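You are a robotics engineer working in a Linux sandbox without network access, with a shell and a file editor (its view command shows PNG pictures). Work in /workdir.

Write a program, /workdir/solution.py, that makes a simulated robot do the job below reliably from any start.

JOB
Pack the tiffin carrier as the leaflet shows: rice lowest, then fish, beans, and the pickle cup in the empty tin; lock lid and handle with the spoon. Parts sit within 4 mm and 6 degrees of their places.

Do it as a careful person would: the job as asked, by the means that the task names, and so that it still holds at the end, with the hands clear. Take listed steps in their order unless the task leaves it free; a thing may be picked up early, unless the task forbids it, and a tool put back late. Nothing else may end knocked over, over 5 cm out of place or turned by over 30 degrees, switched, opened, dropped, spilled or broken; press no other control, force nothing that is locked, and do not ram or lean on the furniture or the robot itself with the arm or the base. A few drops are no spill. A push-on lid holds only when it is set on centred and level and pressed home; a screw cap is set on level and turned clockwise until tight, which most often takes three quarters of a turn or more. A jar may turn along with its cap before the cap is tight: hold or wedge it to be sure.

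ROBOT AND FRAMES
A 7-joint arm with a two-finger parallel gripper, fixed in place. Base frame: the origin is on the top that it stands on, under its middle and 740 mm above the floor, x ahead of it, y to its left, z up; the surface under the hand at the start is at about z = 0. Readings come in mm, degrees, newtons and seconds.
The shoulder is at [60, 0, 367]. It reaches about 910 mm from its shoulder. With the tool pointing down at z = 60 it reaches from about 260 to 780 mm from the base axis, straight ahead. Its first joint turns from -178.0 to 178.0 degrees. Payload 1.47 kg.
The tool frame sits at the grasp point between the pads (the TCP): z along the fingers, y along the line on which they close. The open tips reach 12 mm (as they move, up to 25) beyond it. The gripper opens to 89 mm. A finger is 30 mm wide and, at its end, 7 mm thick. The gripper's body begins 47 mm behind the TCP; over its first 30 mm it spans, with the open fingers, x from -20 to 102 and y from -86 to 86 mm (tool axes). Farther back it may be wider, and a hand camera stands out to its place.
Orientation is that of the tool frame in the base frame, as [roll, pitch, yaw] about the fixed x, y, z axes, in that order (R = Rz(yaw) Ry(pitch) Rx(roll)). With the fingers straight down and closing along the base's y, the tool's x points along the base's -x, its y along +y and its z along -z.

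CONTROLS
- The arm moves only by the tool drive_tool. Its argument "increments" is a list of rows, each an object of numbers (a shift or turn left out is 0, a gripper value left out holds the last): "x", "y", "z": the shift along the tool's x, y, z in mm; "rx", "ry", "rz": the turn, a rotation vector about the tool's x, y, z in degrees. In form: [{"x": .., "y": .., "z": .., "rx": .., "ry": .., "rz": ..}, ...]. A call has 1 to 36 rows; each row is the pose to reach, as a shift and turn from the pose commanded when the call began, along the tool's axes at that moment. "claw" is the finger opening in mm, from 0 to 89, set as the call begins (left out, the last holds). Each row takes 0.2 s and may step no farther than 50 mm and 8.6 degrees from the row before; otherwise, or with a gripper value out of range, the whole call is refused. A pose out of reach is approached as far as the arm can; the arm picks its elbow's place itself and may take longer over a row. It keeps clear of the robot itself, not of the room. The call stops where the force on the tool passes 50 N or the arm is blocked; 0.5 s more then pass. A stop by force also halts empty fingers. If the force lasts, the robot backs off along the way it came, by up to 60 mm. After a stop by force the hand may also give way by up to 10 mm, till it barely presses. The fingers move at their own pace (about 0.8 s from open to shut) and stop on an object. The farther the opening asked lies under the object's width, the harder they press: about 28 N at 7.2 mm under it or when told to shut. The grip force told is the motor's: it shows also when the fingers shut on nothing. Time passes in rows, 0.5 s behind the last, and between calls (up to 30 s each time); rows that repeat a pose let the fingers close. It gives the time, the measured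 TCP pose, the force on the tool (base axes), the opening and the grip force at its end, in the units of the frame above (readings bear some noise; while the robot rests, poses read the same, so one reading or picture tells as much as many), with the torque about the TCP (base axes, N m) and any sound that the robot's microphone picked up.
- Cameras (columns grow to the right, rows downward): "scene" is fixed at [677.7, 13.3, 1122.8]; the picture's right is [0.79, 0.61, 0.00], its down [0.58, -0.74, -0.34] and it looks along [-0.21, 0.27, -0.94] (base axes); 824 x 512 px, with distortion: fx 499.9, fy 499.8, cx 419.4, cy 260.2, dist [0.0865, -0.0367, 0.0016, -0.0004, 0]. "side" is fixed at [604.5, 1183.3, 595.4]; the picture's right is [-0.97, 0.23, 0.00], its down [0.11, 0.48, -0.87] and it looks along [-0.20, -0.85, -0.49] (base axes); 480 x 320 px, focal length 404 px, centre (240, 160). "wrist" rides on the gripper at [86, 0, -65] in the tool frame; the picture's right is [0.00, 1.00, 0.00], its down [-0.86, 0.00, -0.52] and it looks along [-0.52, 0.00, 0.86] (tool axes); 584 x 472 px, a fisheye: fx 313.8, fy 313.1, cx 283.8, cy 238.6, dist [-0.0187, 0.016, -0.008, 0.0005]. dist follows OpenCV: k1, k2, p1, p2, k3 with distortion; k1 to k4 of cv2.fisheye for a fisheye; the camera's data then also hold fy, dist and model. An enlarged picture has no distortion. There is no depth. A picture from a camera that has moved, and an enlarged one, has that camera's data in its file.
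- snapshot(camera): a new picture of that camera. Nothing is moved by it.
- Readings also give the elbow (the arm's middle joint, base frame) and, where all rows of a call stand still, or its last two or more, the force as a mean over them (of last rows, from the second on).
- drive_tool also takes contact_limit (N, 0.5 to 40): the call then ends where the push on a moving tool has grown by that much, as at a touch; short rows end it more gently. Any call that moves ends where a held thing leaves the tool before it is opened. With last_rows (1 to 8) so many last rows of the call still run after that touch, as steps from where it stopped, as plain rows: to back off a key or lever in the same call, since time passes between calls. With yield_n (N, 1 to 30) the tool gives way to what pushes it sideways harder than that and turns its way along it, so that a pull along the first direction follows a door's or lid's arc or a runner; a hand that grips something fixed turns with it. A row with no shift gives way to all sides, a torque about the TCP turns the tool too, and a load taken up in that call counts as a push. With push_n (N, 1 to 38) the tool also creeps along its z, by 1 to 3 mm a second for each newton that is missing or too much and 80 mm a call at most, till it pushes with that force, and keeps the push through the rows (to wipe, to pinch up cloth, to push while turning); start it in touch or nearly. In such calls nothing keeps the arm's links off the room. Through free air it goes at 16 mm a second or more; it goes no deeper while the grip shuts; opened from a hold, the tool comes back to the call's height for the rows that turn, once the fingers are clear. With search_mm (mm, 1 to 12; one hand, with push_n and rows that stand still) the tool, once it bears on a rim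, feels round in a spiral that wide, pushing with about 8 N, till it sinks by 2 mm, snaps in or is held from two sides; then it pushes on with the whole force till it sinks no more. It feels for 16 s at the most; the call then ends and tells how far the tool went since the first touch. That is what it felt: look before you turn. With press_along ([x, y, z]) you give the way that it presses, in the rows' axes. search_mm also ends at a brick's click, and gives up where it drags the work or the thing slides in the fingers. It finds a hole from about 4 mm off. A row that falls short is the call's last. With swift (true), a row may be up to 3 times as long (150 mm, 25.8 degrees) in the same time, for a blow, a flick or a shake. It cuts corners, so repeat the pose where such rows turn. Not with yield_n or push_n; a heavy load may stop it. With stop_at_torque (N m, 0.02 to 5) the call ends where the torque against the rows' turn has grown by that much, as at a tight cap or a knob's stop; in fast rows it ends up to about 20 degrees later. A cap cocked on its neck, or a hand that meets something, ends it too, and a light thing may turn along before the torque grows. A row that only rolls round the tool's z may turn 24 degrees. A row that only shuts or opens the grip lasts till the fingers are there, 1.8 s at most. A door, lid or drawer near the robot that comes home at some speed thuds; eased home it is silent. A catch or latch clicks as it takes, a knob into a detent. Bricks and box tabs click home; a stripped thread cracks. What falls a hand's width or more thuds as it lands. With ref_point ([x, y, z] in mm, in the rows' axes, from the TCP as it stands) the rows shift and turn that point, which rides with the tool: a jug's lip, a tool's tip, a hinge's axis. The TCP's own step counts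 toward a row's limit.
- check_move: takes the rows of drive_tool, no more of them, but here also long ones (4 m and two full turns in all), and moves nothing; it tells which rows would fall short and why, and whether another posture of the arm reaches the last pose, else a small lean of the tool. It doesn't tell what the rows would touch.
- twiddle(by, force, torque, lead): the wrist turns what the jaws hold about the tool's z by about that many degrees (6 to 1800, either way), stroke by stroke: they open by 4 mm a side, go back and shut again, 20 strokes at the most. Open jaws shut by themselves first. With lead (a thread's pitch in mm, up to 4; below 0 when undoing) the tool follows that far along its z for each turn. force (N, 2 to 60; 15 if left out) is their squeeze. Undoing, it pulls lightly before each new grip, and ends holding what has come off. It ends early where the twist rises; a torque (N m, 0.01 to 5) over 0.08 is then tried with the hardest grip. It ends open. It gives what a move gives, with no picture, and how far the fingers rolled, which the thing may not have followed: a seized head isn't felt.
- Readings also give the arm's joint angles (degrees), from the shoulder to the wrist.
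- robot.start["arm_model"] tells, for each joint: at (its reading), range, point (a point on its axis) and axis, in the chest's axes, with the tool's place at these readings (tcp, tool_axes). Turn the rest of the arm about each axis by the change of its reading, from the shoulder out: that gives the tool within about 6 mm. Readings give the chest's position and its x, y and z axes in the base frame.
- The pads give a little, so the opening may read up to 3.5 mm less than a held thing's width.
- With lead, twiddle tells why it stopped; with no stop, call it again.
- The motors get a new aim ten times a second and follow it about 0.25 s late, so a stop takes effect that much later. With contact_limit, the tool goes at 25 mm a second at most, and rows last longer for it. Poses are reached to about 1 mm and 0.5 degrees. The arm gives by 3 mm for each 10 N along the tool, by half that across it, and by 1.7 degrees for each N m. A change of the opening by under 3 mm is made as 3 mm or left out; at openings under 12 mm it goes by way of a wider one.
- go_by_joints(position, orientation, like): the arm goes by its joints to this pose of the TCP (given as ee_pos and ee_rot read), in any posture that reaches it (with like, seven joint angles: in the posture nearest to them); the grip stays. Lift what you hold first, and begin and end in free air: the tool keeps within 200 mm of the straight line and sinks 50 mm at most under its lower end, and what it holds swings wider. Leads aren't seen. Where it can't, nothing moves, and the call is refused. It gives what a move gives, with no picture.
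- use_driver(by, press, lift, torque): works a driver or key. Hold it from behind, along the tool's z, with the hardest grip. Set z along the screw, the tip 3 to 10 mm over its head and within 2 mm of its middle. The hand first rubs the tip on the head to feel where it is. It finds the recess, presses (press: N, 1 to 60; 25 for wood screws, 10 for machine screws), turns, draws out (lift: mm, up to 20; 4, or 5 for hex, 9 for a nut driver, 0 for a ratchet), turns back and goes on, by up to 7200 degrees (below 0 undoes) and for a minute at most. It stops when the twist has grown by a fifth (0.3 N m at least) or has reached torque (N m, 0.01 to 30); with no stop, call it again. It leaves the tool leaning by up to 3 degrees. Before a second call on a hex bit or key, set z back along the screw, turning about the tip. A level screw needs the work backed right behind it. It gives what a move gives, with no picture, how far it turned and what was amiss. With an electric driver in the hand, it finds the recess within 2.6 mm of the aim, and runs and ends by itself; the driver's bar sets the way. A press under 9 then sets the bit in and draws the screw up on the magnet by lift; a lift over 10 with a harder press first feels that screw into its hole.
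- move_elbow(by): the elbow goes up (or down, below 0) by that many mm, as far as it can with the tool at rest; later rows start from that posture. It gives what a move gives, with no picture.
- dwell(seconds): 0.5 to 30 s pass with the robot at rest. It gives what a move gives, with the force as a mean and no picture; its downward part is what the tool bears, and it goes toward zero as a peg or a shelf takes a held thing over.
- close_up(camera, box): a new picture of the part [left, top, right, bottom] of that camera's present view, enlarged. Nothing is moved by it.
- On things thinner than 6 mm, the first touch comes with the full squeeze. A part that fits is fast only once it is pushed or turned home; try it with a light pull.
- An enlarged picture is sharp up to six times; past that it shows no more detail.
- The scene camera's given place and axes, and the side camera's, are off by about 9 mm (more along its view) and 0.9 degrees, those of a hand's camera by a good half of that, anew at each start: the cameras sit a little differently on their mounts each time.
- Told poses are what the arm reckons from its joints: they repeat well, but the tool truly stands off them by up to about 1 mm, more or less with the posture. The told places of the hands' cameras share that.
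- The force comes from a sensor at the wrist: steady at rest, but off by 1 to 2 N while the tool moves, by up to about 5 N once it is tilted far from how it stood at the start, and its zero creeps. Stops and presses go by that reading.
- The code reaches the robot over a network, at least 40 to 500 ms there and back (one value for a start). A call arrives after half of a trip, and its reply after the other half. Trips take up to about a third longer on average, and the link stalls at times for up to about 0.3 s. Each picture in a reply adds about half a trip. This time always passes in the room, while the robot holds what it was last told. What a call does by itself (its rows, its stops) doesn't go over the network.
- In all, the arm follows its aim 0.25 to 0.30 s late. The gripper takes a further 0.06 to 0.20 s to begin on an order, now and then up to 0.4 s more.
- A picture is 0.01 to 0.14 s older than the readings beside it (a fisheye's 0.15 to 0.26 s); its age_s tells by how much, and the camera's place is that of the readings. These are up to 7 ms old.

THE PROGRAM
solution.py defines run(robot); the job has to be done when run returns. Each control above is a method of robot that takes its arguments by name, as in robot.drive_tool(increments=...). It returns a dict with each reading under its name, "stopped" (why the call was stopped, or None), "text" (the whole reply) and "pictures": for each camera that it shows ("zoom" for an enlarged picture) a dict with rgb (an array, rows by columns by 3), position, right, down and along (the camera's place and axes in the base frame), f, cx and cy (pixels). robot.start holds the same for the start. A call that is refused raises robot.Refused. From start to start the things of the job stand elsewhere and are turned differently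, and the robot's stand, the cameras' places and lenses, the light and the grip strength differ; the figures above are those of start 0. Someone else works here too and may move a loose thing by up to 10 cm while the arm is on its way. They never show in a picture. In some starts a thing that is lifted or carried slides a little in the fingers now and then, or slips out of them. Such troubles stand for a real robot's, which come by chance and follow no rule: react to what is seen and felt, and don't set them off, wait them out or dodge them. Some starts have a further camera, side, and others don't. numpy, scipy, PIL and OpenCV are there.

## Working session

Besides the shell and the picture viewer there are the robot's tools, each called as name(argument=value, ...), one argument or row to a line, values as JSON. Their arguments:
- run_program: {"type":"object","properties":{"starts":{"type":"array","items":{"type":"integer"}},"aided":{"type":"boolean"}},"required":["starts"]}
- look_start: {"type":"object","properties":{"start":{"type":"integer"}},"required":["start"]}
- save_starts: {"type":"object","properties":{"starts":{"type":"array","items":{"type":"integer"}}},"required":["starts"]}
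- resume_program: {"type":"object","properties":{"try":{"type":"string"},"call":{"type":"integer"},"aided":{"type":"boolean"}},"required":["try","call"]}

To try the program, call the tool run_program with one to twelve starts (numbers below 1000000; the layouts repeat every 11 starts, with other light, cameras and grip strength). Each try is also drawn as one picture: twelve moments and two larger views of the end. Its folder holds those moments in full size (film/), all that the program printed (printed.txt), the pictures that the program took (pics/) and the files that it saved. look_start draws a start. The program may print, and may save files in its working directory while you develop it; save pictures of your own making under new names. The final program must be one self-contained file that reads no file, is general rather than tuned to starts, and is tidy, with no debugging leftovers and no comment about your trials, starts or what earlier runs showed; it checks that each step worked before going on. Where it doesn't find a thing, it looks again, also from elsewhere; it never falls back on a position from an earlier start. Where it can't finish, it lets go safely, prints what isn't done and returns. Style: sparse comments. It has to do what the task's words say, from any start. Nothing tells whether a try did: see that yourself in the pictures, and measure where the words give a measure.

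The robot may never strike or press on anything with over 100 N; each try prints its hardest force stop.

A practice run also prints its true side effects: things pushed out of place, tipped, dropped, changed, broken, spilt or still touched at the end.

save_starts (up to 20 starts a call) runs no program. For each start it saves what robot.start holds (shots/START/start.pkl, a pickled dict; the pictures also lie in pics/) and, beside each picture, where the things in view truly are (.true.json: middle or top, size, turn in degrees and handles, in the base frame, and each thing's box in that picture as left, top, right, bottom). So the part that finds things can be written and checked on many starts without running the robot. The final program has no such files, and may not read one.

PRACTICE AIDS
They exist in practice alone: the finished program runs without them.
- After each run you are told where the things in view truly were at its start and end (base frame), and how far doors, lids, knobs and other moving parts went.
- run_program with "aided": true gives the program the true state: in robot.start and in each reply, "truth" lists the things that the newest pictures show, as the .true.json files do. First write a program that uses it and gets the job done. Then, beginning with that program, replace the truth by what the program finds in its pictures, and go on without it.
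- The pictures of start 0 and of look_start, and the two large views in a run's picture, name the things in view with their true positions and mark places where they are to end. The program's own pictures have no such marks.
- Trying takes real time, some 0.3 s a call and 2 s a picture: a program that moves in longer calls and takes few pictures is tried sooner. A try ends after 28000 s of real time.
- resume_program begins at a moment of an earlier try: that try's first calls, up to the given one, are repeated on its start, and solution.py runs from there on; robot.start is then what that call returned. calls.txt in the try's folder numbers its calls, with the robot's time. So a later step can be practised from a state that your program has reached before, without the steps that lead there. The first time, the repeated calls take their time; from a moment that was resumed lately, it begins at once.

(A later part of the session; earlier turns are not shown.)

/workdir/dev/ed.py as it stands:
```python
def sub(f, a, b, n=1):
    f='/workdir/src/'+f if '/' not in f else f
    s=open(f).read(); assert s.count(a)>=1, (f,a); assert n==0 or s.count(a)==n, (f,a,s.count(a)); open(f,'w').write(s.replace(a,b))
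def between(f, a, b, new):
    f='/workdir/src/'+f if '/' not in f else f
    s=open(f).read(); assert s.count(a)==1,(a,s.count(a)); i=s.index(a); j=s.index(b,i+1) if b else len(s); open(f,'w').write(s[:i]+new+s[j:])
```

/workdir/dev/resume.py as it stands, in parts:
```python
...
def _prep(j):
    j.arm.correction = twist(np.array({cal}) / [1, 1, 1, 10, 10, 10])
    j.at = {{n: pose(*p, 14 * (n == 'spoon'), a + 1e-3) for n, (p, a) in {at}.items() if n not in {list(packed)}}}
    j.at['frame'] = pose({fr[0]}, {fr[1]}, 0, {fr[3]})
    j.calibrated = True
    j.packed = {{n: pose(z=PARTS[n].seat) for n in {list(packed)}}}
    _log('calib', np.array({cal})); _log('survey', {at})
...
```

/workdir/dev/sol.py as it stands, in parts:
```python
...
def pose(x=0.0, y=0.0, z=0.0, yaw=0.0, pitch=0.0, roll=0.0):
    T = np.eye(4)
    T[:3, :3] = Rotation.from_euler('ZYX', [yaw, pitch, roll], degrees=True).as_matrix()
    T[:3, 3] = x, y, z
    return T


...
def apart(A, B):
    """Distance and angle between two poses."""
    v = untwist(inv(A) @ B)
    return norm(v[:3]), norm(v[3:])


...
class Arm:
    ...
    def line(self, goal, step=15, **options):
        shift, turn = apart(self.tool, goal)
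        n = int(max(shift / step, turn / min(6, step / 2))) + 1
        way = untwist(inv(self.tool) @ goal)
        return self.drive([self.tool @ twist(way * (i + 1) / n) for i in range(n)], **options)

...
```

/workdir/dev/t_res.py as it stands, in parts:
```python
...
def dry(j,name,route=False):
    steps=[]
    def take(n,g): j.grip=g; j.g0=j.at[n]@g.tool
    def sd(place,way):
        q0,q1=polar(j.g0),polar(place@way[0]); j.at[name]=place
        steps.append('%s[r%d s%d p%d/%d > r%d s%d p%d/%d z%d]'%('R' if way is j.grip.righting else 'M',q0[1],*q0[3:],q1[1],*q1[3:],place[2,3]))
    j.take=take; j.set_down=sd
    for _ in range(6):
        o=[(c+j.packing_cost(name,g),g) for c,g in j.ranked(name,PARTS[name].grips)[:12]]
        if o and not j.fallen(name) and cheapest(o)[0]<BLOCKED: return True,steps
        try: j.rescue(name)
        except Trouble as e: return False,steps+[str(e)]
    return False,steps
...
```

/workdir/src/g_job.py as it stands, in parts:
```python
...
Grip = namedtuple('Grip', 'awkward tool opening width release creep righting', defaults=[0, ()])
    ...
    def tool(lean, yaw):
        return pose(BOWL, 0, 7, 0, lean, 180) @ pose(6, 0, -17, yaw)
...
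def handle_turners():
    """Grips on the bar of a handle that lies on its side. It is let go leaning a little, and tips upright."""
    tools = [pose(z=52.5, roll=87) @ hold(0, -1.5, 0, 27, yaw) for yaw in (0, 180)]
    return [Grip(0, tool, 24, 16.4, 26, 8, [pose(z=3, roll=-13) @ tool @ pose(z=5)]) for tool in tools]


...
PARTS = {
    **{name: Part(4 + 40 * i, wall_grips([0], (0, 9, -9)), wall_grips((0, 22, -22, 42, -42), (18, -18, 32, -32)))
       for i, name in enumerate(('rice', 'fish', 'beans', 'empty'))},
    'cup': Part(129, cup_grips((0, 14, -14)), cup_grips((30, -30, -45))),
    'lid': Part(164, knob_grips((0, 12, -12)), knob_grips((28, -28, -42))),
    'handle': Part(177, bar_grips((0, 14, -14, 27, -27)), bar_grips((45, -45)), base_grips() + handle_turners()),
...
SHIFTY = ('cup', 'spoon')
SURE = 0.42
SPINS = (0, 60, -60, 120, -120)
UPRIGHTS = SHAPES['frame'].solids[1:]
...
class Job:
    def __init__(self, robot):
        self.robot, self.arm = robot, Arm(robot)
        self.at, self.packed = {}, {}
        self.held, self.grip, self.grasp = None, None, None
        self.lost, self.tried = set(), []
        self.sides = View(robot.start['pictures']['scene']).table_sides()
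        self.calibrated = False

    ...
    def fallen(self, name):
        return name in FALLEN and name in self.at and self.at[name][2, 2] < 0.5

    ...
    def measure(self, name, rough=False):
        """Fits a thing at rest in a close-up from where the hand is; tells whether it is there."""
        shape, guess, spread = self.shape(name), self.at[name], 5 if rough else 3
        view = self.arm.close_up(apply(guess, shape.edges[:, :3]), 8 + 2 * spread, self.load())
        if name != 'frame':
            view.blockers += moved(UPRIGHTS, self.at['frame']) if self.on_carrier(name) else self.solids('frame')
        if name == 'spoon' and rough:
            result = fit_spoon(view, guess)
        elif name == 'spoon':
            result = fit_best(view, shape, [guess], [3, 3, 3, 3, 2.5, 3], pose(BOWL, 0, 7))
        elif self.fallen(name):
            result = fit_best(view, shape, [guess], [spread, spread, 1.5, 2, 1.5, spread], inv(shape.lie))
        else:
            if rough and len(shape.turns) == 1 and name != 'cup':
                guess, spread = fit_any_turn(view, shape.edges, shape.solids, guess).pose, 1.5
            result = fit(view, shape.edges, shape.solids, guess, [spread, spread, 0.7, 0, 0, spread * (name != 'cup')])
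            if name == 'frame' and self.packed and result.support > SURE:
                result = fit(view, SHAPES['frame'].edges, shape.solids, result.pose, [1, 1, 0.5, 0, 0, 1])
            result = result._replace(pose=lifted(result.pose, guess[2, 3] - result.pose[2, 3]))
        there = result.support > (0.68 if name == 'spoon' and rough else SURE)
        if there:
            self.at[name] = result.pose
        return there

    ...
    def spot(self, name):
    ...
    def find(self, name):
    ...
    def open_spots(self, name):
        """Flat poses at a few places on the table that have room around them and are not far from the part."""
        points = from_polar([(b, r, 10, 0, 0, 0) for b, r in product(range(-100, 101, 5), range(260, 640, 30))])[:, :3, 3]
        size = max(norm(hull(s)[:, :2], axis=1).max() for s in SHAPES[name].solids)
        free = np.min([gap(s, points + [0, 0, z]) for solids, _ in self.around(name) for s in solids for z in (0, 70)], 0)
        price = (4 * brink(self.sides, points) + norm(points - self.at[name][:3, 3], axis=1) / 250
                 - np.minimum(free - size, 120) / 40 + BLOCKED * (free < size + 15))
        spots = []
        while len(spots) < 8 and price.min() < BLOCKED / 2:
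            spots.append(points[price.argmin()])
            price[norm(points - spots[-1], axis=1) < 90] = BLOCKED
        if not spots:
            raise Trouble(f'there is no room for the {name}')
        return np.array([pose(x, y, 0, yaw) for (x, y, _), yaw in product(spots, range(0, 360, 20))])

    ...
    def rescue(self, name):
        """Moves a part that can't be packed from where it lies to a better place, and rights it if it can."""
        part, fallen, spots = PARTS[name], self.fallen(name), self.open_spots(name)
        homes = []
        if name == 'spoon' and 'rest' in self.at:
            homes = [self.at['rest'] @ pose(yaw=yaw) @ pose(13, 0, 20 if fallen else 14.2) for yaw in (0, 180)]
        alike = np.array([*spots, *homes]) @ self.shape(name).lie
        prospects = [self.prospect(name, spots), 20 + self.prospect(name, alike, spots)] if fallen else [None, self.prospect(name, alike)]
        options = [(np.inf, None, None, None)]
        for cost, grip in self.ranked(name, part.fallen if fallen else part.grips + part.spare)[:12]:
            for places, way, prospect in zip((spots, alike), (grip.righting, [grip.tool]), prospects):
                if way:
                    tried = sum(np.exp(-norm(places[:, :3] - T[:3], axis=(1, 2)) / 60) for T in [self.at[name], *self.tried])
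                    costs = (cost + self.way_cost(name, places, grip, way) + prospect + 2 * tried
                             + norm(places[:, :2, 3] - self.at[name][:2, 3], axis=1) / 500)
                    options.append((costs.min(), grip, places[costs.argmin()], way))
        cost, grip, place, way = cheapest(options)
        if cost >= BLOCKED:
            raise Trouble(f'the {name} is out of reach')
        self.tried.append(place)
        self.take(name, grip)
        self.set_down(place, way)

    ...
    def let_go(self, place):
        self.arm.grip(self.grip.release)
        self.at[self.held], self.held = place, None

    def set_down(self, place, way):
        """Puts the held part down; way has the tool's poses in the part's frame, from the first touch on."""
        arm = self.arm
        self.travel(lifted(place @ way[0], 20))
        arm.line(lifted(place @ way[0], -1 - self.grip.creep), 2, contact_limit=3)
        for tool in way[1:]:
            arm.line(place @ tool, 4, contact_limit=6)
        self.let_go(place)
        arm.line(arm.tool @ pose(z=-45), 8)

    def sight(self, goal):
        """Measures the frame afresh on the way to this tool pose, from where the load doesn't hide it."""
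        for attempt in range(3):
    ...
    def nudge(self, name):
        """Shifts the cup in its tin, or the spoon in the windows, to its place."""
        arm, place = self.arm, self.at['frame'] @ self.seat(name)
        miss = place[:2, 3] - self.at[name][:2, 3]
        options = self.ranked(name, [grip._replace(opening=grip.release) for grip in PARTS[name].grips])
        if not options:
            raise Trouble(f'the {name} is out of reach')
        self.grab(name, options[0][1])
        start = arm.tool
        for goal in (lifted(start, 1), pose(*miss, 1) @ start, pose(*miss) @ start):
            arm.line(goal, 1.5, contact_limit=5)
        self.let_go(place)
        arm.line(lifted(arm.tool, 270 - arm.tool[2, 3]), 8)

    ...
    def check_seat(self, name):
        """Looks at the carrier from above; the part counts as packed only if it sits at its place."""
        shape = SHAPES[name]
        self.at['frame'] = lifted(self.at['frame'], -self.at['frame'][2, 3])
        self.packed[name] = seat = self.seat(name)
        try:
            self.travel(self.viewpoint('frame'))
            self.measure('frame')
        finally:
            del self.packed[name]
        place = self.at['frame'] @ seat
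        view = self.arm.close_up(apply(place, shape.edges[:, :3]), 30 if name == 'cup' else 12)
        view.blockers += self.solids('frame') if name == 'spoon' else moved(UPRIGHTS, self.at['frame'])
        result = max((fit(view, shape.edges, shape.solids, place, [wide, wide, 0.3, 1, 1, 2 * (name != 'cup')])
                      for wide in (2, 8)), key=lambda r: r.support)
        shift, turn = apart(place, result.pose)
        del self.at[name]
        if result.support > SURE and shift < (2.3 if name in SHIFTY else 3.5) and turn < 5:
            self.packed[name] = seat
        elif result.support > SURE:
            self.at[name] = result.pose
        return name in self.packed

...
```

```bash
cd /workdir; W=200 dev/lg 026 | grep -v 'search\|survey\|measure frame' | head -60
```

```text
[301 0] calib [2. 4.2 9. 1.6 4.9 2.4]
[308 796] measure spoon v5 0.76 [ 650. 50.8 6. 160.5 -0.8 -179.7] ([650.0, 51.0], 0.0, 160.0, 180)
[310 796] measure rest v7 0.78 [545.9 -78.1 -0.4 55.1] ([546.0, -78.0], 0.0, 55.0, 0)
[310 796] take spoon polar [ 5.3 583.5 28.4 -24.9 0.8 -0.3] grip [ 10. -0. -22.2 -180. 0. 0. ]
[313 811] move_elbow [ 16. 44. -13. 98. 14. 39. 16.]
[314 811] measure spoon v8 0.94 [ 650.2 51. 5.4 160.4 -1.7 -179.9] ([650.0, 51.0], 0.0, 160.0, 180)
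[319 823] ! drive_tool touch row 7 [] [641.2, 54.1, 25.4] F [0.0, 0.1, -0.1] w 24.5 q [ 15. 51. -11. 95. 15. 37. 15.]
[321 827] set down spoon [553.4 -67.4 27.7 55.1 0. 180. ] polar [ -6.8 502.6 50. -118.2 0. 0. ] w 8.8
[323 835] move_elbow [ 10. 34. -16. 120. 20. 28. 104.]
[324 839] ! drive_tool touch row 14 [] [559.2, -59.6, 46.3] F [0.3, 0.1, 0.1] w 8.8 q [ 9. 37. -15. 119. 21. 26. 103.]
[324 839] let go spoon [-129. 81.7 26.6 -101.2 -0.2 -179.8] F [0.3 0.1 0.1] w 8.8 q [ 9. 37. -15. 119. 21. 26. 103.]
[333 864] measure spoon v13 0.89 [552.9 -67.8 26.2 55. -0.6 180. ] ([554.0, -67.0], 20.0, 55.0, 180)
[335 864] measure rest v15 0.70 [546.1 -77.7 -0.4 55. ] ([546.0, -78.0], 0.0, 55.0, 0)
[335 864] take spoon polar [ -0.5 537.2 37.4 -124.5 -34.4 0. ] grip [ 77.2 0. -10.4 180. 35. -0. ]
[339 886] move_elbow [ 25. 58. -20. 77. -7. 72. 139.]
[340 886] measure spoon v16 0.85 [553.2 -68. 24.8 55. -0.9 179.8] ([554.0, -67.0], 20.0, 55.0, 180)
[346 899] set down spoon [304.3 -88.9 0. -20. 0. 0. ] polar [-20. 236.8 161.1 0. 74. -0. ] w 28.8
[356 933] let go spoon [ -7. 194.9 -31.8 4.3 -72.8 179.5] F [ 0.4 0.5 -0.2] w 28.8 q [-13. 38. -7. 117. 5. 63. -4.]
[365 960] measure spoon v21 0.84 [304.7 -89. -3.4 -16.5 -2. 0.3] ([306.0, -89.0], -5.0, -17.0, 2)
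[367 960] measure rest v23 0.13 [379.5 104.5 0.1 93.6] ([547.0, -78.0], 0.0, 55.0, 0)
[367 960] take spoon polar [-19.9 269.2 29.7 3.4 -2. 0.3] grip [ 10. 0. 32.8 0. 0. 180. ]
[370 974] measure spoon v24 0.87 [304.1 -88.9 -3.4 -16.5 -1.9 0.1] ([306.0, -89.0], -5.0, -17.0, 2)
[375 986] ! drive_tool touch row 11 [] [313.0, -91.8, 25.6] F [0.1, -0.2, 0.3] w 24.5 q [-24. 22. 8. 166. 18. -10. -17.]
[377 991] set down spoon [ 207.9 -317.2 0. -60. 0. 0. ] polar [-64.9 360. 32.8 4.9 0. -0. ] w 8.8
[379 1000] ! drive_tool touch row 16 [] [214.1, -326.6, 27.1] F [0.0, 0.3, -0.4] w 8.8 q [-55. 26. -5. 148. 22. 6. -22.]
[379 1000] let go spoon [ 85.5 449.2 -1.6 143.5 -0.1 0.2] F [ 0. 0.3 -0.4] w 8.8 q [-55. 26. -5. 148. 22. 6. -22.]
[387 1029] move_elbow [-65. -21. -18. 159. 11. 38. -86.]
[389 1029] measure spoon v29 0.80 [ 209.2 -318.3 -3.5 -60.3 -1.9 -0.2] ([210.0, -319.0], -5.0, -60.0, 2)
[391 1029] measure rest v31 0.26 [ 30.9 -246.1 0. 176.1] ([547.0, -78.0], 0.0, 55.0, 0)
[392 1029] measure rest v32 0.45 [ 40.1 -348.8 -0.1 174.8] ([547.0, -78.0], 0.0, 55.0, 0)
[392 1029] take spoon polar [-64.8 360.4 29.5 4.5 -1.9 -0.2] grip [ 10. 0. 32.8 0. 0. 180. ]
[395 1042] measure spoon v33 0.91 [ 209. -318.3 -3. -60.3 -1.6 -0.3] ([210.0, -319.0], -5.0, -60.0, 2)
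[400 1054] ! drive_tool touch row 11 [] [213.5, -326.3, 25.5] F [0.2, 0.2, 0.1] w 24.0 q [-59. 26. -2. 149. 15. 3. -16.]
[402 1058] set down spoon [ 27.1 -347.6 14.2 174.8 0. 0. ] polar [-97. 349.3 46.9 -88.2 -0. -0. ] w 8.8
[403 1063] ! drive_tool stopped in row 14: the held thing left the tool [] [98.4, -355.7, 58.2] F [0.1, 0.2, -0.4] w 0.0 q [-54. 21. -23. 149. 36. 13. 28.]
[403 1063] Trouble: the arm was stopped.
[403 1063] let go spoon [167.5 519.9 29.8 65.5 -0.5 0.2] F [ 0.1 0.2 -0.4] w 0.0 q [-54. 21. -23. 149. 36. 13. 28.]
[412 1097] move_elbow [-76. -21. -25. 159. 8. 38. -84.]
[414 1097] measure spoon v38 0.86 [ 129.9 -353.1 -3.4 -124.1 -1.9 -0.6] ([129.0, -354.0], -5.0, -124.0, 2)
[416 1097] measure rest v40 0.27 [ -39.2 -227.7 0.1 158. ] ([547.0, -78.0], 0.0, 55.0, 0)
[417 1097] measure rest v41 0.44 [ -59.3 -328.2 -0.1 157.4] ([547.0, -78.0], 0.0, 55.0, 0)
[417 1097] take spoon polar [-79.8 366.5 29.7 -44.4 -1.9 -0.6] grip [ 10. 0. 32.8 0. 0. 180. ]
[420 1111] measure spoon v42 0.86 [ 129.9 -353.1 -3. -124.2 -1.6 -0.3] ([129.0, -354.0], -5.0, -124.0, 2)
[425 1123] ! drive_tool touch row 8 [] [124.8, -361.4, 25.5] F [0.1, 0.0, 0.2] w 24.0 q [-80. 27. -1. 148. -12. 5. 55.]
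[427 1127] set down spoon [ -71.3 -323.2 14.2 157.4 0. 0. ] polar [-113.7 348.9 46.9 -88.9 0. -0. ] w 8.8
[429 1138] let go spoon [338.7 566.8 9.2 1.3 0. 0.3] F [-0.2 0.1 -0.4] w 8.8 q [-104. 23. -5. 151. 19. 6. 74.]
[440 1175] measure spoon v47 0.82 [ -70.1 -323.3 -3.2 157.3 -1.8 -0.1] ([-71.0, -323.0], -5.0, 157.0, 2)
[442 1175] measure rest v49 0.35 [-130. -154.8 -0.1 127.3] ([547.0, -78.0], 0.0, 55.0, 0)
[443 1175] measure rest v50 0.42 [-215. -208.2 -0.1 128. ] ([547.0, -78.0], 0.0, 55.0, 0)
[443 1175] take spoon polar [-113.4 348.5 29.8 -89.3 -1.8 -0.1] grip [ 10. 0. 32.8 0. 0. 180. ]
[446 1190] measure spoon v51 0.85 [ -70. -323.5 -3.3 157.3 -1.7 0. ] ([-71.0, -323.0], -5.0, 157.0, 2)
[451 1202] ! drive_tool touch row 10 [] [-78.6, -320.2, 25.5] F [0.2, 0.4, 0.2] w 24.0 q [-114. 26. -1. 150. -12. 4. 100.]
[453 1207] set down spoon [-223. -198. 14.2 128. 0. 0. ] polar [-146.7 346. 46.9 -85.4 -0. -0. ] w 8.8
[455 1216] let go spoon [529.6 512.6 9.8 -28. -0.2 0.4] F [ 0.1 0.3 -0.5] w 8.8 q [-148. 22. 1. 152. -2. 5. 87.]
[465 1259] move_elbow [-134. -27. -30. 159. 0. 41. -77.]
[467 1259] measure spoon v56 0.51 [-196.9 -230.5 6.9 128.3 -0.5 -180. ] ([-224.0, -197.0], -5.0, 128.0, 2)
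[468 1259] measure spoon v57 0.47 [-234.5 -182.8 9.6 -51.7 -1.6 179.8] ([-224.0, -197.0], -5.0, 128.0, 2)
[471 1278] move_elbow [-44. -23. 29. 134. 16. 46. -12.]
[476 1296] go_by_joints [ 7. -21. 20. 134. 11. 46. -8.]
[483 1314] ** WRONG {'spoon': ([-194.0, -228.0], [-224.0, -197.0])}
```

```bash
cd /workdir; grep -h 'measure rest' runs/01[5-8]*/log.txt | awk '{print $6}' | sort | uniq -c | tr '\n' ';'; echo; sed -n '/let go handle/,$p' runs/025_start12/log.txt | sed -n '12,24p' | cut -c1-200; grep MOVED runs/018_start12/log.txt | head
```

```text
      1 0.61;      1 0.62;      1 0.64;      2 0.66;      3 0.67;      2 0.68;      2 0.69;      5 0.70;      1 0.71;      1 0.72;      1 0.73;      1 0.74;      1 0.75;      2 0.76;      2 0.84;      5 0.85;      1 0.87;      3 0.89;
[376 883]   ! drive_tool stopped in row 12: the force on the tool changed by as much as was asked; the commanded pose now lies on the row's line, as far along as the tool got [] [279.1, -137.8, 59.8] 
[376 883] let go handle [  42.4  185.4    3.9 -177.8    0.2  -12.8] F [ 1.1 -2.2  1. ] w 16.8 q [-77.  44.   2. 137.  54.  73. -90.]
[382 895] measure frame v18 0.68 [441.2 -19.5  -0.2 138. ] ([442.0, -19.0], 0.0, -42.0, 0)
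[384 895] search v19 fisheye handle 0.58 spoon 0.94 rest 0.63 leaflet 0.06
[384 895] search v20 radial handle 0.60 spoon 0.93 rest 0.57 leaflet 0.58
[384 895] survey {'frame': ([441.0, -20.0], 138), 'handle': ([406.0, -154.0], 112)}
[384 895]   ** WRONG {'handle': ([406.0, -154.0], [394.0, -189.0])}
[386 911] search v21 fisheye handle 0.73
[387 911] measure handle v22 0.75 [ 370.7 -208.1   21.   -49.2   -0.6 -106.9] ([394.0, -189.0], -8.0, -49.0, 105)
[387 911] take handle polar [-25.6 393.2  31.6 -23.6  -0.6 -19.9] grip [  0.  -27.   52.4   0.    0.  -93. ]
[390 921] measure handle v23 0.76 [ 369.6 -207.3   21.3  -50.     0.9 -107.6] ([394.0, -189.0], -8.0, -49.0, 105)
[395 930]   ! drive_tool stopped in row 6: the force on the tool changed by as much as was asked; the commanded pose now lies on the row's line, as far along as the tool got [] [414.1, -171.0, 29.6] F
[397 934] set down handle [ 235.  -303.1    0.   -60.     0.     0. ] polar [-61.6 350.1  58.8   1.6  -0.   74. ] w 16.8
```

```bash
cd /workdir; python3 - <<'E'
import sys; sys.path.insert(0,'dev')
from ed import *
sub('g_job.py','''        self.let_go(place)
        arm.line(arm.tool @ pose(z=-45), 8)

    def sight(''','''        self.let_go(place)
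        back = -arm.tool[:3, 2]
        arm.line(pose(*50 * back * [1, 1, back[2] > 0.5]) @ arm.tool, 6)

    def sight(''')
sub('g_job.py','Grip(0, tool, 24, 16.4, 26, 8,','Grip(0, tool, 24, 16.4, 30, 8,')
sub('g_job.py',"there = result.support > (0.68 if name == 'spoon' and rough else SURE)","there = result.support > (FIRST_SIGHT.get(name, SURE) if rough else SURE)")
sub('g_job.py',"SURE = 0.42\n","SURE, FIRST_SIGHT = 0.42, {'spoon': 0.68, 'rest': 0.55}\n")
sub('g_job.py','''        part, fallen, spots = PARTS[name], self.fallen(name), self.open_spots(name)
        homes = []
        if name == 'spoon' and 'rest' in self.at:
            homes = [self.at['rest'] @ pose(yaw=yaw) @ pose(13, 0, 20 if fallen else 14.2) for yaw in (0, 180)]
''','''        part, fallen, homes = PARTS[name], self.fallen(name), []
        if name == 'spoon':
            with suppress(Trouble):
                self.find('rest')
                homes = [self.at['rest'] @ pose(yaw=yaw) @ pose(13, 0, 18.5 if fallen else 14) for yaw in (0, 180)]
        spots = self.open_spots(name)
''')
sub('g_job.py',"return np.array([pose(x, y, 0, yaw) for (x, y, _), yaw in product(spots, range(0, 360, 20))])",
 "return np.array([pose(x, y, -2.5 * (name == 'spoon'), yaw) for (x, y, _), yaw in product(spots, range(0, 360, 20))])")
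sub('g_job.py',"""            if name == 'spoon' and 'rest' in self.at:
                self.spot('rest')
""","""            if name == 'spoon' and 'rest' in self.at and apart(self.at['rest'], self.at[name])[0] < 150:
                self.spot('rest')
""")
sub('/workdir/dev/t_res.py','j.take=take; j.set_down=sd','j.take=take; j.set_down=sd; j.find=lambda n:None')
E
python3 dev/build.py; cd dev; for m in "spoonF 11 v" "spoon 33"; do python3 t_res.py $m | cut -c1-250; done; cd ..; python3 dev/resume.py 018_start17 298
```

```text
0 spoon [219. 340.] r 376.0 df 152.0 True M[r381 s-53 p0/0 > r519 s52 p0/0 z26] R[r562 s47 p34/0 > r620 s-87 p-74/0 z-2] M[r620 s-90 p0/0 > r492 s56 p0/0 z13]
1 spoon [ 445. -170.] r 421.0 df 151.0 True M[r413 s-38 p0/0 > r510 s-116 p0/0 z26] R[r544 s56 p34/0 > r620 s87 p-74/0 z-2] M[r620 s90 p0/0 > r491 s68 p0/0 z14]
2 spoon [378. 263.] r 413.0 df 138.0 False the spoon is out of reach
3 spoon [350. 162.] r 332.0 df 101.0 True M[r336 s63 p0/0 > r565 s41 p0/0 z26] R[r613 s-142 p-20/0 > r363 s47 p89/0 z-2] M[r387 s43 p0/0 > r531 s-135 p0/0 z14]
4 spoon [ 462. -101.] r 414.0 df 143.0 True M[r424 s6 p0/0 > r449 s4 p0/0 z26] R[r516 s4 p34/0 > r530 s-87 p-74/0 z-2] M[r530 s88 p0/0 > r449 s4 p0/0 z14]
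5 spoon [338. 354.] r 450.0 df 94.0 True M[r422 s108 p0/0 > r459 s-122 p0/0 z26] R[r552 s44 p34/0 > r624 s-77 p-74/0 z-2] M[r618 s-80 p0/0 > r478 s54 p0/0 z14]
6 spoon [591. 169.] r 557.0 df 164.0 True M[r555 s-97 p0/0 > r502 s61 p0/0 z26] R[r537 s55 p34/0 > r624 s-77 p-74/0 z-2] M[r618 s-80 p0/0 > r482 s66 p0/0 z14]
7 spoon [ 86. 170.] r 172.0 df 208.0 False the spoon is out of reach
8 spoon [ 404. -132.] r 369.0 df 79.0 True M[r358 s-102 p19/0 > r565 s-146 p19/0 z26] R[r538 s35 p-20/0 > r333 s-47 p89/0 z-2] M[r357 s-43 p0/0 > r630 s29 p0/0 z13]
9 spoon [ 365. -127.] r 331.0 df 188.0 True M[r330 s-90 p0/0 > r474 s-129 p0/0 z26] R[r520 s44 p34/0 > r620 s-87 p-74/0 z-2] M[r620 s-90 p0/0 > r446 s54 p0/0 z14]
10 spoon [499.  17.] r 439.0 df 201.0 True M[r429 s-12 p0/0 > r511 s71 p0/0 z26] R[r493 s78 p-34/0 > r425 s52 p74/0 z-2] M[r446 s49 p0/0 > r527 s66 p0/0 z13]
spoonF 9 / 11 [0 2 0 9] 24s
2 spoon [378. 263.] r 413.0 df 138.0 False the spoon is out of reach
7 spoon [ 86. 170.] r 172.0 df 208.0 False the spoon is out of reach
spoon 31 / 33 [21 12] 7s
```

resume_program(
  try="018_start17",
  call=298,
  aided=true,
)

```text
start 17: the program ran to its end; ended at 1210 s after 171 calls; force stops 0; side effects: none; picture: runs/027_start17/film.png
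truly, at the start (base frame, mm): carrier frame middle [469.0, 60.0, 106.0], turned -24.0 degrees; rice tin middle [403.0, -206.0, 23.0], turned -120.0 degrees; chilli fish tin middle [659.0, 136.0, 23.0], turned 75.0 degrees; bean tin middle [281.0, -44.0, 23.0], turned 52.0 degrees; empty tin middle [552.0, 250.0, 23.0], turned 32.0 degrees; pickle cup middle [215.0, -336.0, 15.0], turned 119.0 degrees; carrier lid middle [131.0, -180.0, 13.0], turned 55.0 degrees; carrying handle middle [727.0, 319.0, 30.0], turned -13.0 degrees; locking spoon middle [553.0, -68.0, 19.0], turned 55.0 degrees; leaflet middle [259.0, 329.0, 133.0], turned 62.0 degrees; spoon rest middle [546.0, -78.0, 10.0], turned 55.0 degrees
truly, at the end (base frame, mm): carrier frame middle [469.0, 60.0, 106.0], turned -24.0 degrees; rice tin middle [469.0, 60.0, 27.0], turned -24.0 degrees; chilli fish tin middle [470.0, 59.0, 67.0], turned -24.0 degrees; bean tin middle [469.0, 59.0, 107.0], turned -24.0 degrees; empty tin middle [470.0, 60.0, 147.0], turned -24.0 degrees; carrier lid middle [470.0, 60.0, 177.0], turned 156.0 degrees; carrying handle middle [469.0, 61.0, 207.0], turned -23.0 degrees; locking spoon middle [482.0, 53.0, 190.0], turned -24.0 degrees; spoon rest middle [547.0, -78.0, 10.0], turned 55.0 degrees
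Trouble: the arm was stopped.
The carrier is packed and locked.
```

```bash
cd /workdir; W=180 dev/lg 027 | grep -v 'search\|survey\|measure frame\|move_elbow' | head -60
```

```text
[301 0] calib [2. 4.2 9. 1.6 4.9 2.4]
[308 795] measure spoon v5 0.75 [ 650. 50.8 5.9 160.5 -0.8 -179.7] ([650.0, 51.0], 0.0, 160.0, 180)
[311 803] measure rest v7 0.85 [545.4 -78.1 -0.2 55. ] ([546.0, -78.0], 0.0, 55.0, 0)
[311 803] take spoon polar [ 5.3 583.4 28.3 -24.8 0.8 -0.3] grip [ 10. -0. -22.2 -180. 0. 0. ]
[315 814] measure spoon v8 0.93 [ 650.2 50.7 5.6 160.4 -1.7 -179.9] ([650.0, 51.0], 0.0, 160.0, 180)
[320 826] ! drive_tool touch row 8 [] [641.4, 54.7, 25.4] F [-0.1, -0.1, 0.1] w 24.5 q [ 20. 52. -17. 95. 22. 38. 11.]
[322 830] set down spoon [552.9 -67.5 26.2 55. 0. 180. ] polar [ -6.8 502.1 48.5 -118.2 0. 0. ] w 9.2
[325 842] ! drive_tool touch row 14 [] [559.1, -58.9, 46.3] F [0.1, 0.2, 0.2] w 8.8 q [ 5. 37. -10. 119. 15. 25. 108.]
[325 842] let go spoon [-128.1 80.9 26.7 -101. -0.4 179.8] F [0.1 0.2 0.2] w 8.8 q [ 5. 37. -10. 119. 15. 25. 108.]
[334 868] measure spoon v13 0.90 [552.6 -67.9 26.4 55.2 -0.5 180. ] ([554.0, -68.0], 20.0, 55.0, 180)
[336 868] measure rest v15 0.71 [546. -77.9 -0.3 54.9] ([547.0, -78.0], 0.0, 55.0, 0)
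[339 876] measure rest v17 0.70 [546.1 -78. -0.4 54.9] ([547.0, -78.0], 0.0, 55.0, 0)
[339 876] take spoon polar [ -0.5 536.6 37.5 55.7 34.5 -0. ] grip [ 77.2 0. -10.4 -0. -35. 0. ]
[343 889] measure spoon v18 0.88 [ 552.6 -69.3 26.6 55.1 -0. -180. ] ([554.0, -68.0], 20.0, 55.0, 180)
[349 902] set down spoon [658.9 160.5 -2.5 -80. 0. 0. ] polar [ 17.1 622.4 158.6 82.9 -74. -0. ] w 28.8
[357 930] let go spoon [-187.6 -89.1 -33.7 -57. -73.1 -178.9] F [ 0.3 0.3 -0.4] w 28.8 q [ -16. 64. 17. 74. 25. 58. -123.]
[369 962] measure spoon v23 0.82 [657.4 159.3 -3.1 -78.6 -1.8 -0.1] ([658.0, 159.0], -5.0, -79.0, 2)
[372 972] measure rest v25 0.84 [546.4 -78.3 -0.4 54.7] ([547.0, -78.0], 0.0, 55.0, 0)
[372 972] take spoon polar [ 14.1 617.8 30. 87.3 1.8 0.1] grip [ 10. -0. 32.8 180. 0. 180. ]
[375 982] measure spoon v26 0.81 [657.6 159.1 -3.3 -78.6 -1.9 -0.3] ([658.0, 159.0], -5.0, -79.0, 2)
[380 994] ! drive_tool touch row 9 [] [659.6, 150.6, 25.7] F [-0.1, 0.3, 0.4] w 24.5 q [ -0. 57. 19. 86. -26. 42. -71.]
[382 998] set down spoon [ 538.9 -88.9 14. -125.3 0. 0. ] polar [-11.6 482.9 46.8 66.3 -0. -0. ] w 8.8
[383 1002] ! drive_tool stopped in row 10: the held thing left the tool [] [651.0, -1.5, 46.0] F [-0.2, 0.3, -0.4] w 0.0 q [-12. 49. 14. 96. -19. 38. -60.]
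[383 1002] Trouble: the arm was stopped.
[383 1002] let go spoon [-190.6 -27.1 17.1 95.4 -1.1 0.2] F [-0.2 0.3 -0.4] w 0.0 q [-12. 49. 14. 96. -19. 38. -60.]
[392 1028] measure spoon v31 0.81 [ 670.8 55.1 -2.9 -103.2 -1.8 -0. ] ([671.0, 54.0], -5.0, -103.0, 2)
[395 1036] measure rest v33 0.85 [546. -78.1 -0.3 54.7] ([547.0, -78.0], 0.0, 55.0, 0)
[395 1036] take spoon polar [ 4.4 610.6 30.1 72.4 1.8 0. ] grip [ 10. -0. 32.8 180. 0. 180. ]
[398 1045] measure spoon v34 0.76 [ 670.6 53.4 -5.6 -103.2 -2.6 -0. ] ([671.0, 54.0], -5.0, -103.0, 2)
[403 1056] ! drive_tool touch row 7 [] [668.5, 43.9, 25.7] F [-0.1, 0.0, 0.1] w 24.0 q [ -4. 54. 10. 89. -18. 39. -60.]
[405 1061] set down spoon [ 538.4 -88.7 14. -125.3 0. 0. ] polar [-11.6 482.5 46.7 66.3 -0. -0. ] w 8.8
[407 1070] ! drive_tool touch row 15 [] [533.2, -97.6, 42.5] F [0.2, 0.1, 0.0] w 8.8 q [-20. 35. 8. 124. -12. 23. -58.]
[407 1070] let go spoon [-124. 106.6 11.6 79. -0.3 -0.4] F [0.2 0.1 0. ] w 8.8 q [-20. 35. 8. 124. -12. 23. -58.]
[416 1095] measure spoon v39 0.82 [ 540. -87.7 13.6 -125. -0.1 0.1] ([540.0, -88.0], 15.0, -125.0, 0)
[418 1095] measure rest v41 0.70 [546.6 -78.4 -0.3 54.7] ([547.0, -78.0], 0.0, 55.0, 0)
[418 1095] take spoon polar [ -18.8 461.8 34.7 -106.3 7.9 0.1] grip [ 74.3 0. 20.9 0. 8. 180. ]
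[422 1111] measure spoon v42 0.86 [ 540.4 -86.9 13.7 -125. 0.1 0. ] ([540.0, -88.0], 15.0, -125.0, 0)
[429 1125] grasp spoon v43 0.82 d=1.7 off [-0.7 -0.4 -0.5 -0.3 -0.2 0.3] at [ 540.9 -86.6 34.2 -125.2 0.1 0. ] ([540.0, -88.0], 35.0, -125.0, 0) F [ 0. 0. -0.6] w 28.8
[432 1134] grasp spoon v45 0.85 d=1.4 off [-0.9 0.6 -0.3 -0.4 -0.2 0.1] at [394.7 -73.9 232.2 -23.8 0.1 0.4] ([396.0, -74.0], 233.0, -24.0, 0) F [ 0. 0.2 -0.6] w 28.8
[437 1146] grasp spoon v46 0.78 d=0.6 off [-1.1 0.4 -0.2 -0.4 -0. 0.1] at [623.8 -9.6 187.7 -23.8 0.3 -0.3] ([626.0, -10.0], 189.0, -24.0, 0) F [ 0.1 0.3 -0.6] w 28.8
[441 1152] window v47 0.74 [468.4 59.5 -0.3 156.3] polar [ -3.5 635. 207.4 -20.2 8.3 0.1]
[446 1159] grasp spoon v48 0.79 d=0.8 off [-1.1 0.1 0.2 -0.4 0.1 0.2] at [610.1 -2.8 187.2 -23.8 0. 0.1] ([612.0, -4.0], 188.0, -24.0, 0) F [ 0.1 0.3 -0.6] w 28.8
[454 1178] grasp spoon v49 0.75 d=1.2 off [-1.3 -0.1 -0.1 -0.4 0.6 0.2] at [512.3 40.1 187.4 -23.6 -0.4 -0.2] ([514.0, 39.0], 188.0, -24.0, 1) F [ 0. 0.4 -0.6] w 28.8
[458 1184] grasp spoon v50 0.74 d=0.7 off [-1. 0.3 0. -0.5 0.6 0.1] at [512.4 40.5 186.7 -24. 0.5 0.1] ([514.0, 40.0], 188.0, -24.0, 0) F [ 0.1 0.2 -0.7] w 28.8
[464 1199] let go spoon [-12.3 0.8 186.5 179.7 0.5 0.1] F [ 0. 0.2 -0.7] w 28.8 q [ -8. 18. 9. 114. 2. 56. 24.]
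[469 1209] seat v52 0.82 [ 0.1 -0.7 -0. -0. 0.3 -0.3]
[469 1209] The carrier is packed and locked.
[469 1209] real time 401
```

```bash
cd /workdir; ls runs | tail -4; W=190 dev/lg 018_start16 'take cup' | grep -v 'search\|survey\|move_elbow' | head -40; echo; W=190 dev/lg 018_start21 'take cup' | grep -v 'search\|survey\|move_elbow' | head -30
```

```text
024_start0
025_start12
026_start17
027_start17
[178 418] take cup polar [-11.7 455.4 29. 11.7 0. 0. ] grip [ 0. 0. 29. 0. 0. 180.]
[181 424] measure cup v69 0.74 [506. -92.3 0.1 0. ] ([506.0, -92.0], 0.0, 167.0, 0)
[185 431] grasp cup v70 0.77 d=0.5 off [-0.1 0.1 0.2 -0.7 -0.5 -0. ] at [505.2 -92.1 19.8 0. 0.5 -0.7] ([505.0, -92.0], 20.0, 167.0, 0) F [-0.3 0.1 -0.7] w 47.6
[187 439] measure frame v71 0.75 [355.3 260.3 -0.1 68.9] ([355.0, 261.0], 0.0, -111.0, 0)
[188 439] grasp cup v72 0.76 d=2.3 off [-1.8 0.5 0.8 -0.3 1.6 -0. ] at [384.9 192.3 266.4 39. -2.1 0.6] ([385.0, 193.0], 266.0, -154.0, 1) F [-0.2 0.5 -0.5] w 47.6
[192 446] grasp cup v73 0.76 d=0.3 off [-2. 0.6 0.7 -0.4 1.6 -0. ] at [354.8 260.1 222.2 39.2 0.4 -0.2] ([356.0, 261.0], 222.0, -154.0, 2) F [ 0. 0.4 -0.6] w 47.6
[198 460] ! drive_tool touch row 9 [] [357.3, 263.9, 159.3] F [-0.1, 0.6, -0.9] w 47.6 q [ 61. 6. -19. 142. 4. 35. -0.]
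[198 460] let go cup [ 1.9 -0.2 129.7 -29.7 0.2 -0.2] F [-0.1 0.6 -0.9] q [ 61. 6. -19. 142. 4. 35. -0.]
[202 468] measure frame v74 0.74 [355. 260.8 -0.1 69. ] ([355.0, 261.0], 0.0, -111.0, 0)
[203 468] seat v75 0.67 [ 3.1 -1.4 -0. 0. 0. 0. ]
[203 468] take cup polar [ 41.5 397.1 158. -2.5 0. 0. ] grip [ 0. 0. 29. -30. 0. 180.]
[206 474] measure cup v76 0.73 [356.8 262.6 129.5 69. ] ([357.0, 263.0], 129.0, -153.0, 0)
[210 481] ! drive_tool touch row 8 [] [356.9, 262.7, 180.5] F [-0.3, 0.0, 0.8] w 67.9 q [ 58. 1. -16. 143. 0. 36. 3.]
[210 481] Trouble: the fingers met something at the cup.
[213 487] measure frame v77 0.73 [355. 260.7 0.2 69. ] ([355.0, 261.0], 0.0, -111.0, 0)
[214 487] seat v78 0.64 [ 3.2 -1.3 -0. 0. 0. -0. ]
[214 487] take cup polar [ 41.5 397.2 158. -2.6 0. 0. ] grip [ 0. 0. 29. -30. 0. 180.]
[217 493] measure cup v79 0.74 [356.9 262.9 129.3 69. ] ([357.0, 263.0], 129.0, -153.0, 0)
[221 500] ! drive_tool touch row 8 [] [357.6, 263.0, 180.3] F [0.0, -0.1, 0.2] w 67.9 q [ 55. 1. -13. 143. 0. 35. 2.]
[221 500] Trouble: the fingers met something at the cup.
[224 506] measure frame v80 0.72 [354.8 260.8 0.1 69. ] ([355.0, 261.0], 0.0, -111.0, 0)
[225 506] seat v81 0.65 [ 2.9 -1.5 -0. 0. 0. 0. ]
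[225 506] take cup polar [ 41.5 396.9 158. -2.5 0. 0. ] grip [ 0. 0. 29. -30. 0. 180.]
[228 512] measure cup v82 0.71 [356.8 262.8 129.3 69. ] ([357.0, 263.0], 129.0, -153.0, 0)
[232 518] ! drive_tool touch row 8 [] [356.9, 262.6, 180.1] F [-0.4, 0.2, 0.6] w 67.9 q [ 53. 1. -11. 143. 0. 36. 2.]
[232 518] Trouble: the fingers met something at the cup.
[235 524] measure frame v83 0.73 [354.9 260.6 0.1 69. ] ([355.0, 261.0], 0.0, -111.0, 0)
[236 524] seat v84 0.69 [ 3.4 -1.6 -0. 0. 0. -0. ]
[236 524] take cup polar [ 41.5 397.3 158. -2.5 0. 0. ] grip [ 0. 0. 29. -30. 0. 180.]
[239 531] measure cup v85 0.72 [357.2 263.3 129.2 69. ] ([357.0, 264.0], 129.0, -153.0, 0)
[243 537] ! drive_tool touch row 8 [] [357.7, 263.3, 180.5] F [0.5, 0.4, 0.1] w 67.9 q [ 51. 1. -9. 143. 0. 36. 2.]
[243 537] Trouble: the fingers met something at the cup.
[246 543] measure frame v86 0.72 [355.1 260.9 -0.1 68.9] ([355.0, 261.0], 0.0, -111.0, 0)
[247 543] seat v87 0.68 [ 3.8 -1.5 -0. 0. 0.1 0. ]
[247 543] take cup polar [ 41.6 398. 158. -2.6 0.1 -0. ] grip [ 0. 0. 29. -30. 0. 180.]
[250 550] measure cup v88 0.74 [357.4 263.4 129.2 68.9] ([357.0, 264.0], 129.0, -153.0, 0)
[254 556] ! drive_tool touch row 8 [] [357.7, 263.4, 180.3] F [-0.1, 0.7, 0.5] w 67.9 q [ 47. 1. -5. 143. 0. 36. 3.]
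[254 556] Trouble: the fingers met something at the cup.
[257 562] measure frame v89 0.73 [355.2 260.8 0.1 68.9] ([355.0, 261.0], 0.0, -111.0, 0)
[258 562] seat v90 0.67 [ 3.9 -1.5 -0. 0. 0. -0. ]

[179 447] take cup polar [-16.5 508.5 29. -13.5 0. 0. ] grip [ 0. 0. 29. -30. 0. 180.]
[182 452] measure cup v75 0.69 [ 549. -144.6 0.5 0. ] ([549.0, -144.0], 0.0, 93.0, 0)
[189 463] grasp cup v76 0.73 d=1.2 off [ 1.1 0. -0.5 0.1 -0.3 -0. ] at [ 549.3 -144.7 19.7 0. 0.2 0.1] ([549.0, -144.0], 19.0, 93.0, 0) F [-0.4 -0.2 0.1] w 48.0
[191 472] measure frame v77 0.67 [368.8 171.2 -1. 104.4] ([369.0, 171.0], 0.0, -75.0, 0)
[192 472] grasp cup v78 0.70 d=2.8 off [-1. -0.9 0.6 -1.2 -0.8 -0.1] at [423.2 103.1 266.5 104.2 0.9 -0.7] ([424.0, 104.0], 267.0, -163.0, 0) F [-0.1 -0.1 0. ] w 48.0
[196 479] grasp cup v79 0.66 d=0.5 off [-0.6 -1.1 0.5 -1.6 -0.5 -0.1] at [369.7 171.3 222. 104.2 -0.3 -0.2] ([370.0, 172.0], 222.0, -163.0, 2) F [-0.6 0.2 0.8] w 48.0
[202 492] ! drive_tool touch row 8 [] [371.2, 171.4, 158.7] F [-0.5, 0.2, 2.3] w 48.0 q [-39. -6. 68. 151. 13. 32. -56.]
[202 492] let go cup [ -0.3 -1.2 129.3 -0.1 -0.2 -0.1] F [-0.5 0.2 2.3] q [-39. -6. 68. 151. 13. 32. -56.]
[207 501] measure frame v80 0.69 [368.2 171.8 -0.7 104.4] ([369.0, 171.0], 0.0, -75.0, 0)
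[208 501] seat v81 0.58 [ 0. -2.4 -0. -0.1 -0. 0. ]
[208 501] take cup polar [ 29. 355.2 158. 45.3 -0. -0.1] grip [ 0. 0. 29. -30. 0. 180.]
[211 507] measure cup v82 0.62 [369.5 171.2 129. 104.4] ([371.0, 172.0], 129.0, -163.0, 0)
[215 513] ! drive_tool touch row 8 [] [368.6, 170.7, 180.2] F [-0.4, -0.3, 2.3] w 67.9 q [ 6. -8. 24. 152. 5. 35. -49.]
[215 513] Trouble: the fingers met something at the cup.
[218 518] measure frame v83 0.67 [368. 171.8 -0.8 104.4] ([369.0, 171.0], 0.0, -75.0, 0)
[219 518] seat v84 0.58 [ 0. -2.7 -0. -0.1 -0. 0. ]
[219 518] take cup polar [ 29. 355.2 158. 45.3 -0.1 -0.1] grip [ 0. 0. 29. -30. 0. 180.]
[222 524] measure cup v85 0.61 [370. 172.3 129.5 104.4] ([371.0, 172.0], 129.0, -163.0, 0)
[223 527] ! drive_tool touch row 8 [] [370.3, 172.6, 180.0] F [-0.1, -0.5, 2.2] w 67.9 q [ 8. -7. 21. 152. 4. 35. -49.]
[223 527] Trouble: the fingers met something at the cup.
[226 532] measure frame v86 0.69 [368.2 171.7 -0.6 104.4] ([369.0, 171.0], 0.0, -75.0, 0)
[227 532] seat v87 0.56 [ 0.2 -2.6 -0.1 0.1 -0. -0. ]
[227 532] take cup polar [ 29. 355.4 157.9 45.3 0. 0.1] grip [ 0. 0. 29. -30. 0. 180.]
[230 538] measure cup v88 0.60 [369.9 172.2 129.5 104.4] ([371.0, 172.0], 129.0, -163.0, 0)
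[234 544] ! drive_tool touch row 8 [] [370.5, 172.2, 180.2] F [-0.7, -0.6, 2.1] w 67.9 q [ 10. -6. 19. 151. 4. 35. -48.]
[234 544] Trouble: the fingers met something at the cup.
[237 550] measure frame v89 0.69 [368.2 171.9 -0.8 104.3] ([369.0, 171.0], 0.0, -75.0, 0)
[238 550] seat v90 0.56 [ 0. -2.8 -0. -0.1 -0. -0. ]
[238 550] take cup polar [ 29. 355.5 158. 45.3 -0.1 -0.1] grip [ 0. 0. 29. -30. 0. 180.]
[241 555] measure cup v91 0.61 [370. 172.2 129.4 104.3] ([371.0, 172.0], 129.0, -163.0, 0)
```

```bash
cd /workdir; python3 - <<'E'
import sys; sys.path.insert(0,'dev')
from ed import *
sub('g_job.py',"self.lost, self.tried = set(), []","self.lost, self.tried, self.nudged = set(), [], []")
sub('g_job.py',"        miss = place[:2, 3] - self.at[name][:2, 3]\n","        miss = place[:2, 3] - self.at[name][:2, 3]\n        self.nudged.append(name)\n")
sub('g_job.py',"        if result.support > SURE and shift < (2.3 if name in SHIFTY else 3.5) and turn < 5:",
"        allowed = 2.3 if name in SHIFTY and self.nudged.count(name) < 2 else 3.5\n        if result.support > SURE and shift < allowed and turn < 5:")
E
cat > dev/ex10.py <<'E'
def _prep2(j):
    _prep(j); j.at['cup'] = j.at['frame'] @ pose(z=129)
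Job.prepare = _prep2
_pk2 = Job.pack
Job.pack = lambda j, n: _pk2(j, n) if n == 'cup' else None
E
python3 dev/resume.py 018_start16 201 dev/ex10.py
```

```text
(no output)
```

resume_program(
  try="018_start16",
  call=201,
  aided=true,
)

```text
start 16: the program ran to its end; ended at 504 s after 23 calls; force stops 0; side effects: none; picture: runs/028_start16/film.png
truly, at the start (base frame, mm): carrier frame middle [354.0, 261.0, 106.0], turned -111.0 degrees; rice tin middle [453.0, 60.0, 23.0], turned -164.0 degrees; chilli fish tin middle [453.0, 456.0, 23.0], turned -156.0 degrees; bean tin middle [274.0, 75.0, 23.0], turned -93.0 degrees; empty tin middle [251.0, 471.0, 23.0], turned 166.0 degrees; pickle cup middle [506.0, -92.0, 15.0], turned 167.0 degrees; carrier lid middle [239.0, -129.0, 13.0], turned 92.0 degrees; carrying handle middle [442.0, 650.0, 30.0], turned -69.0 degrees; locking spoon middle [485.0, 264.0, 19.0], turned 83.0 degrees; spoon rest middle [483.0, 252.0, 10.0], turned 83.0 degrees
truly, at the end (base frame, mm): carrier frame middle [355.0, 261.0, 106.0], turned -111.0 degrees; rice tin middle [355.0, 262.0, 27.0], turned -111.0 degrees; chilli fish tin middle [354.0, 261.0, 67.0], turned -111.0 degrees; bean tin middle [354.0, 260.0, 107.0], turned -112.0 degrees; empty tin middle [355.0, 261.0, 147.0], turned -111.0 degrees; pickle cup middle [355.0, 261.0, 144.0], turned -153.0 degrees; carrier lid middle [239.0, -129.0, 13.0], turned 92.0 degrees; carrying handle middle [442.0, 650.0, 30.0], turned -69.0 degrees; locking spoon middle [485.0, 264.0, 19.0], turned 83.0 degrees; spoon rest middle [483.0, 252.0, 10.0], turned 83.0 degrees
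The carrier is packed and locked.
```

```bash
cd /workdir; W=180 dev/lg 028 | grep -v 'search\|survey\|move_elbow' | head -40
```

```text
[204 0] calib [ 4.1 -0.3 -1.6 3.1 -4.5 -1.7]
[207 476] measure frame v1 0.72 [355.4 260.6 0.4 68.9] ([355.0, 261.0], 0.0, -111.0, 0)
[208 476] seat v2 0.69 [ 2.6 -0.9 -0. 0. 0. 0. ]
[208 476] take cup polar [ 41.5 396.7 158. -2.5 0. -0. ] grip [ 0. 0. 29. -30. 0. 180.]
[211 482] measure cup v3 0.74 [357.1 263.3 129.2 68.9] ([357.0, 263.0], 129.0, -153.0, 0)
[219 495] let go cup [ 1.2 -0.2 129.5 0.2 -0.3 0.3] F [-0.1 0.1 -0.1] w 47.6 q [ 28. 4. 13. 144. -1. 32. 3.]
[223 504] measure frame v4 0.72 [355.4 260.7 0.1 68.9] ([355.0, 261.0], 0.0, -111.0, 0)
[224 504] seat v5 0.68 [ 0.5 -0.4 0.1 0. 0.1 -0. ]
[224 504] The carrier is packed and locked.
[224 504] real time 345
```

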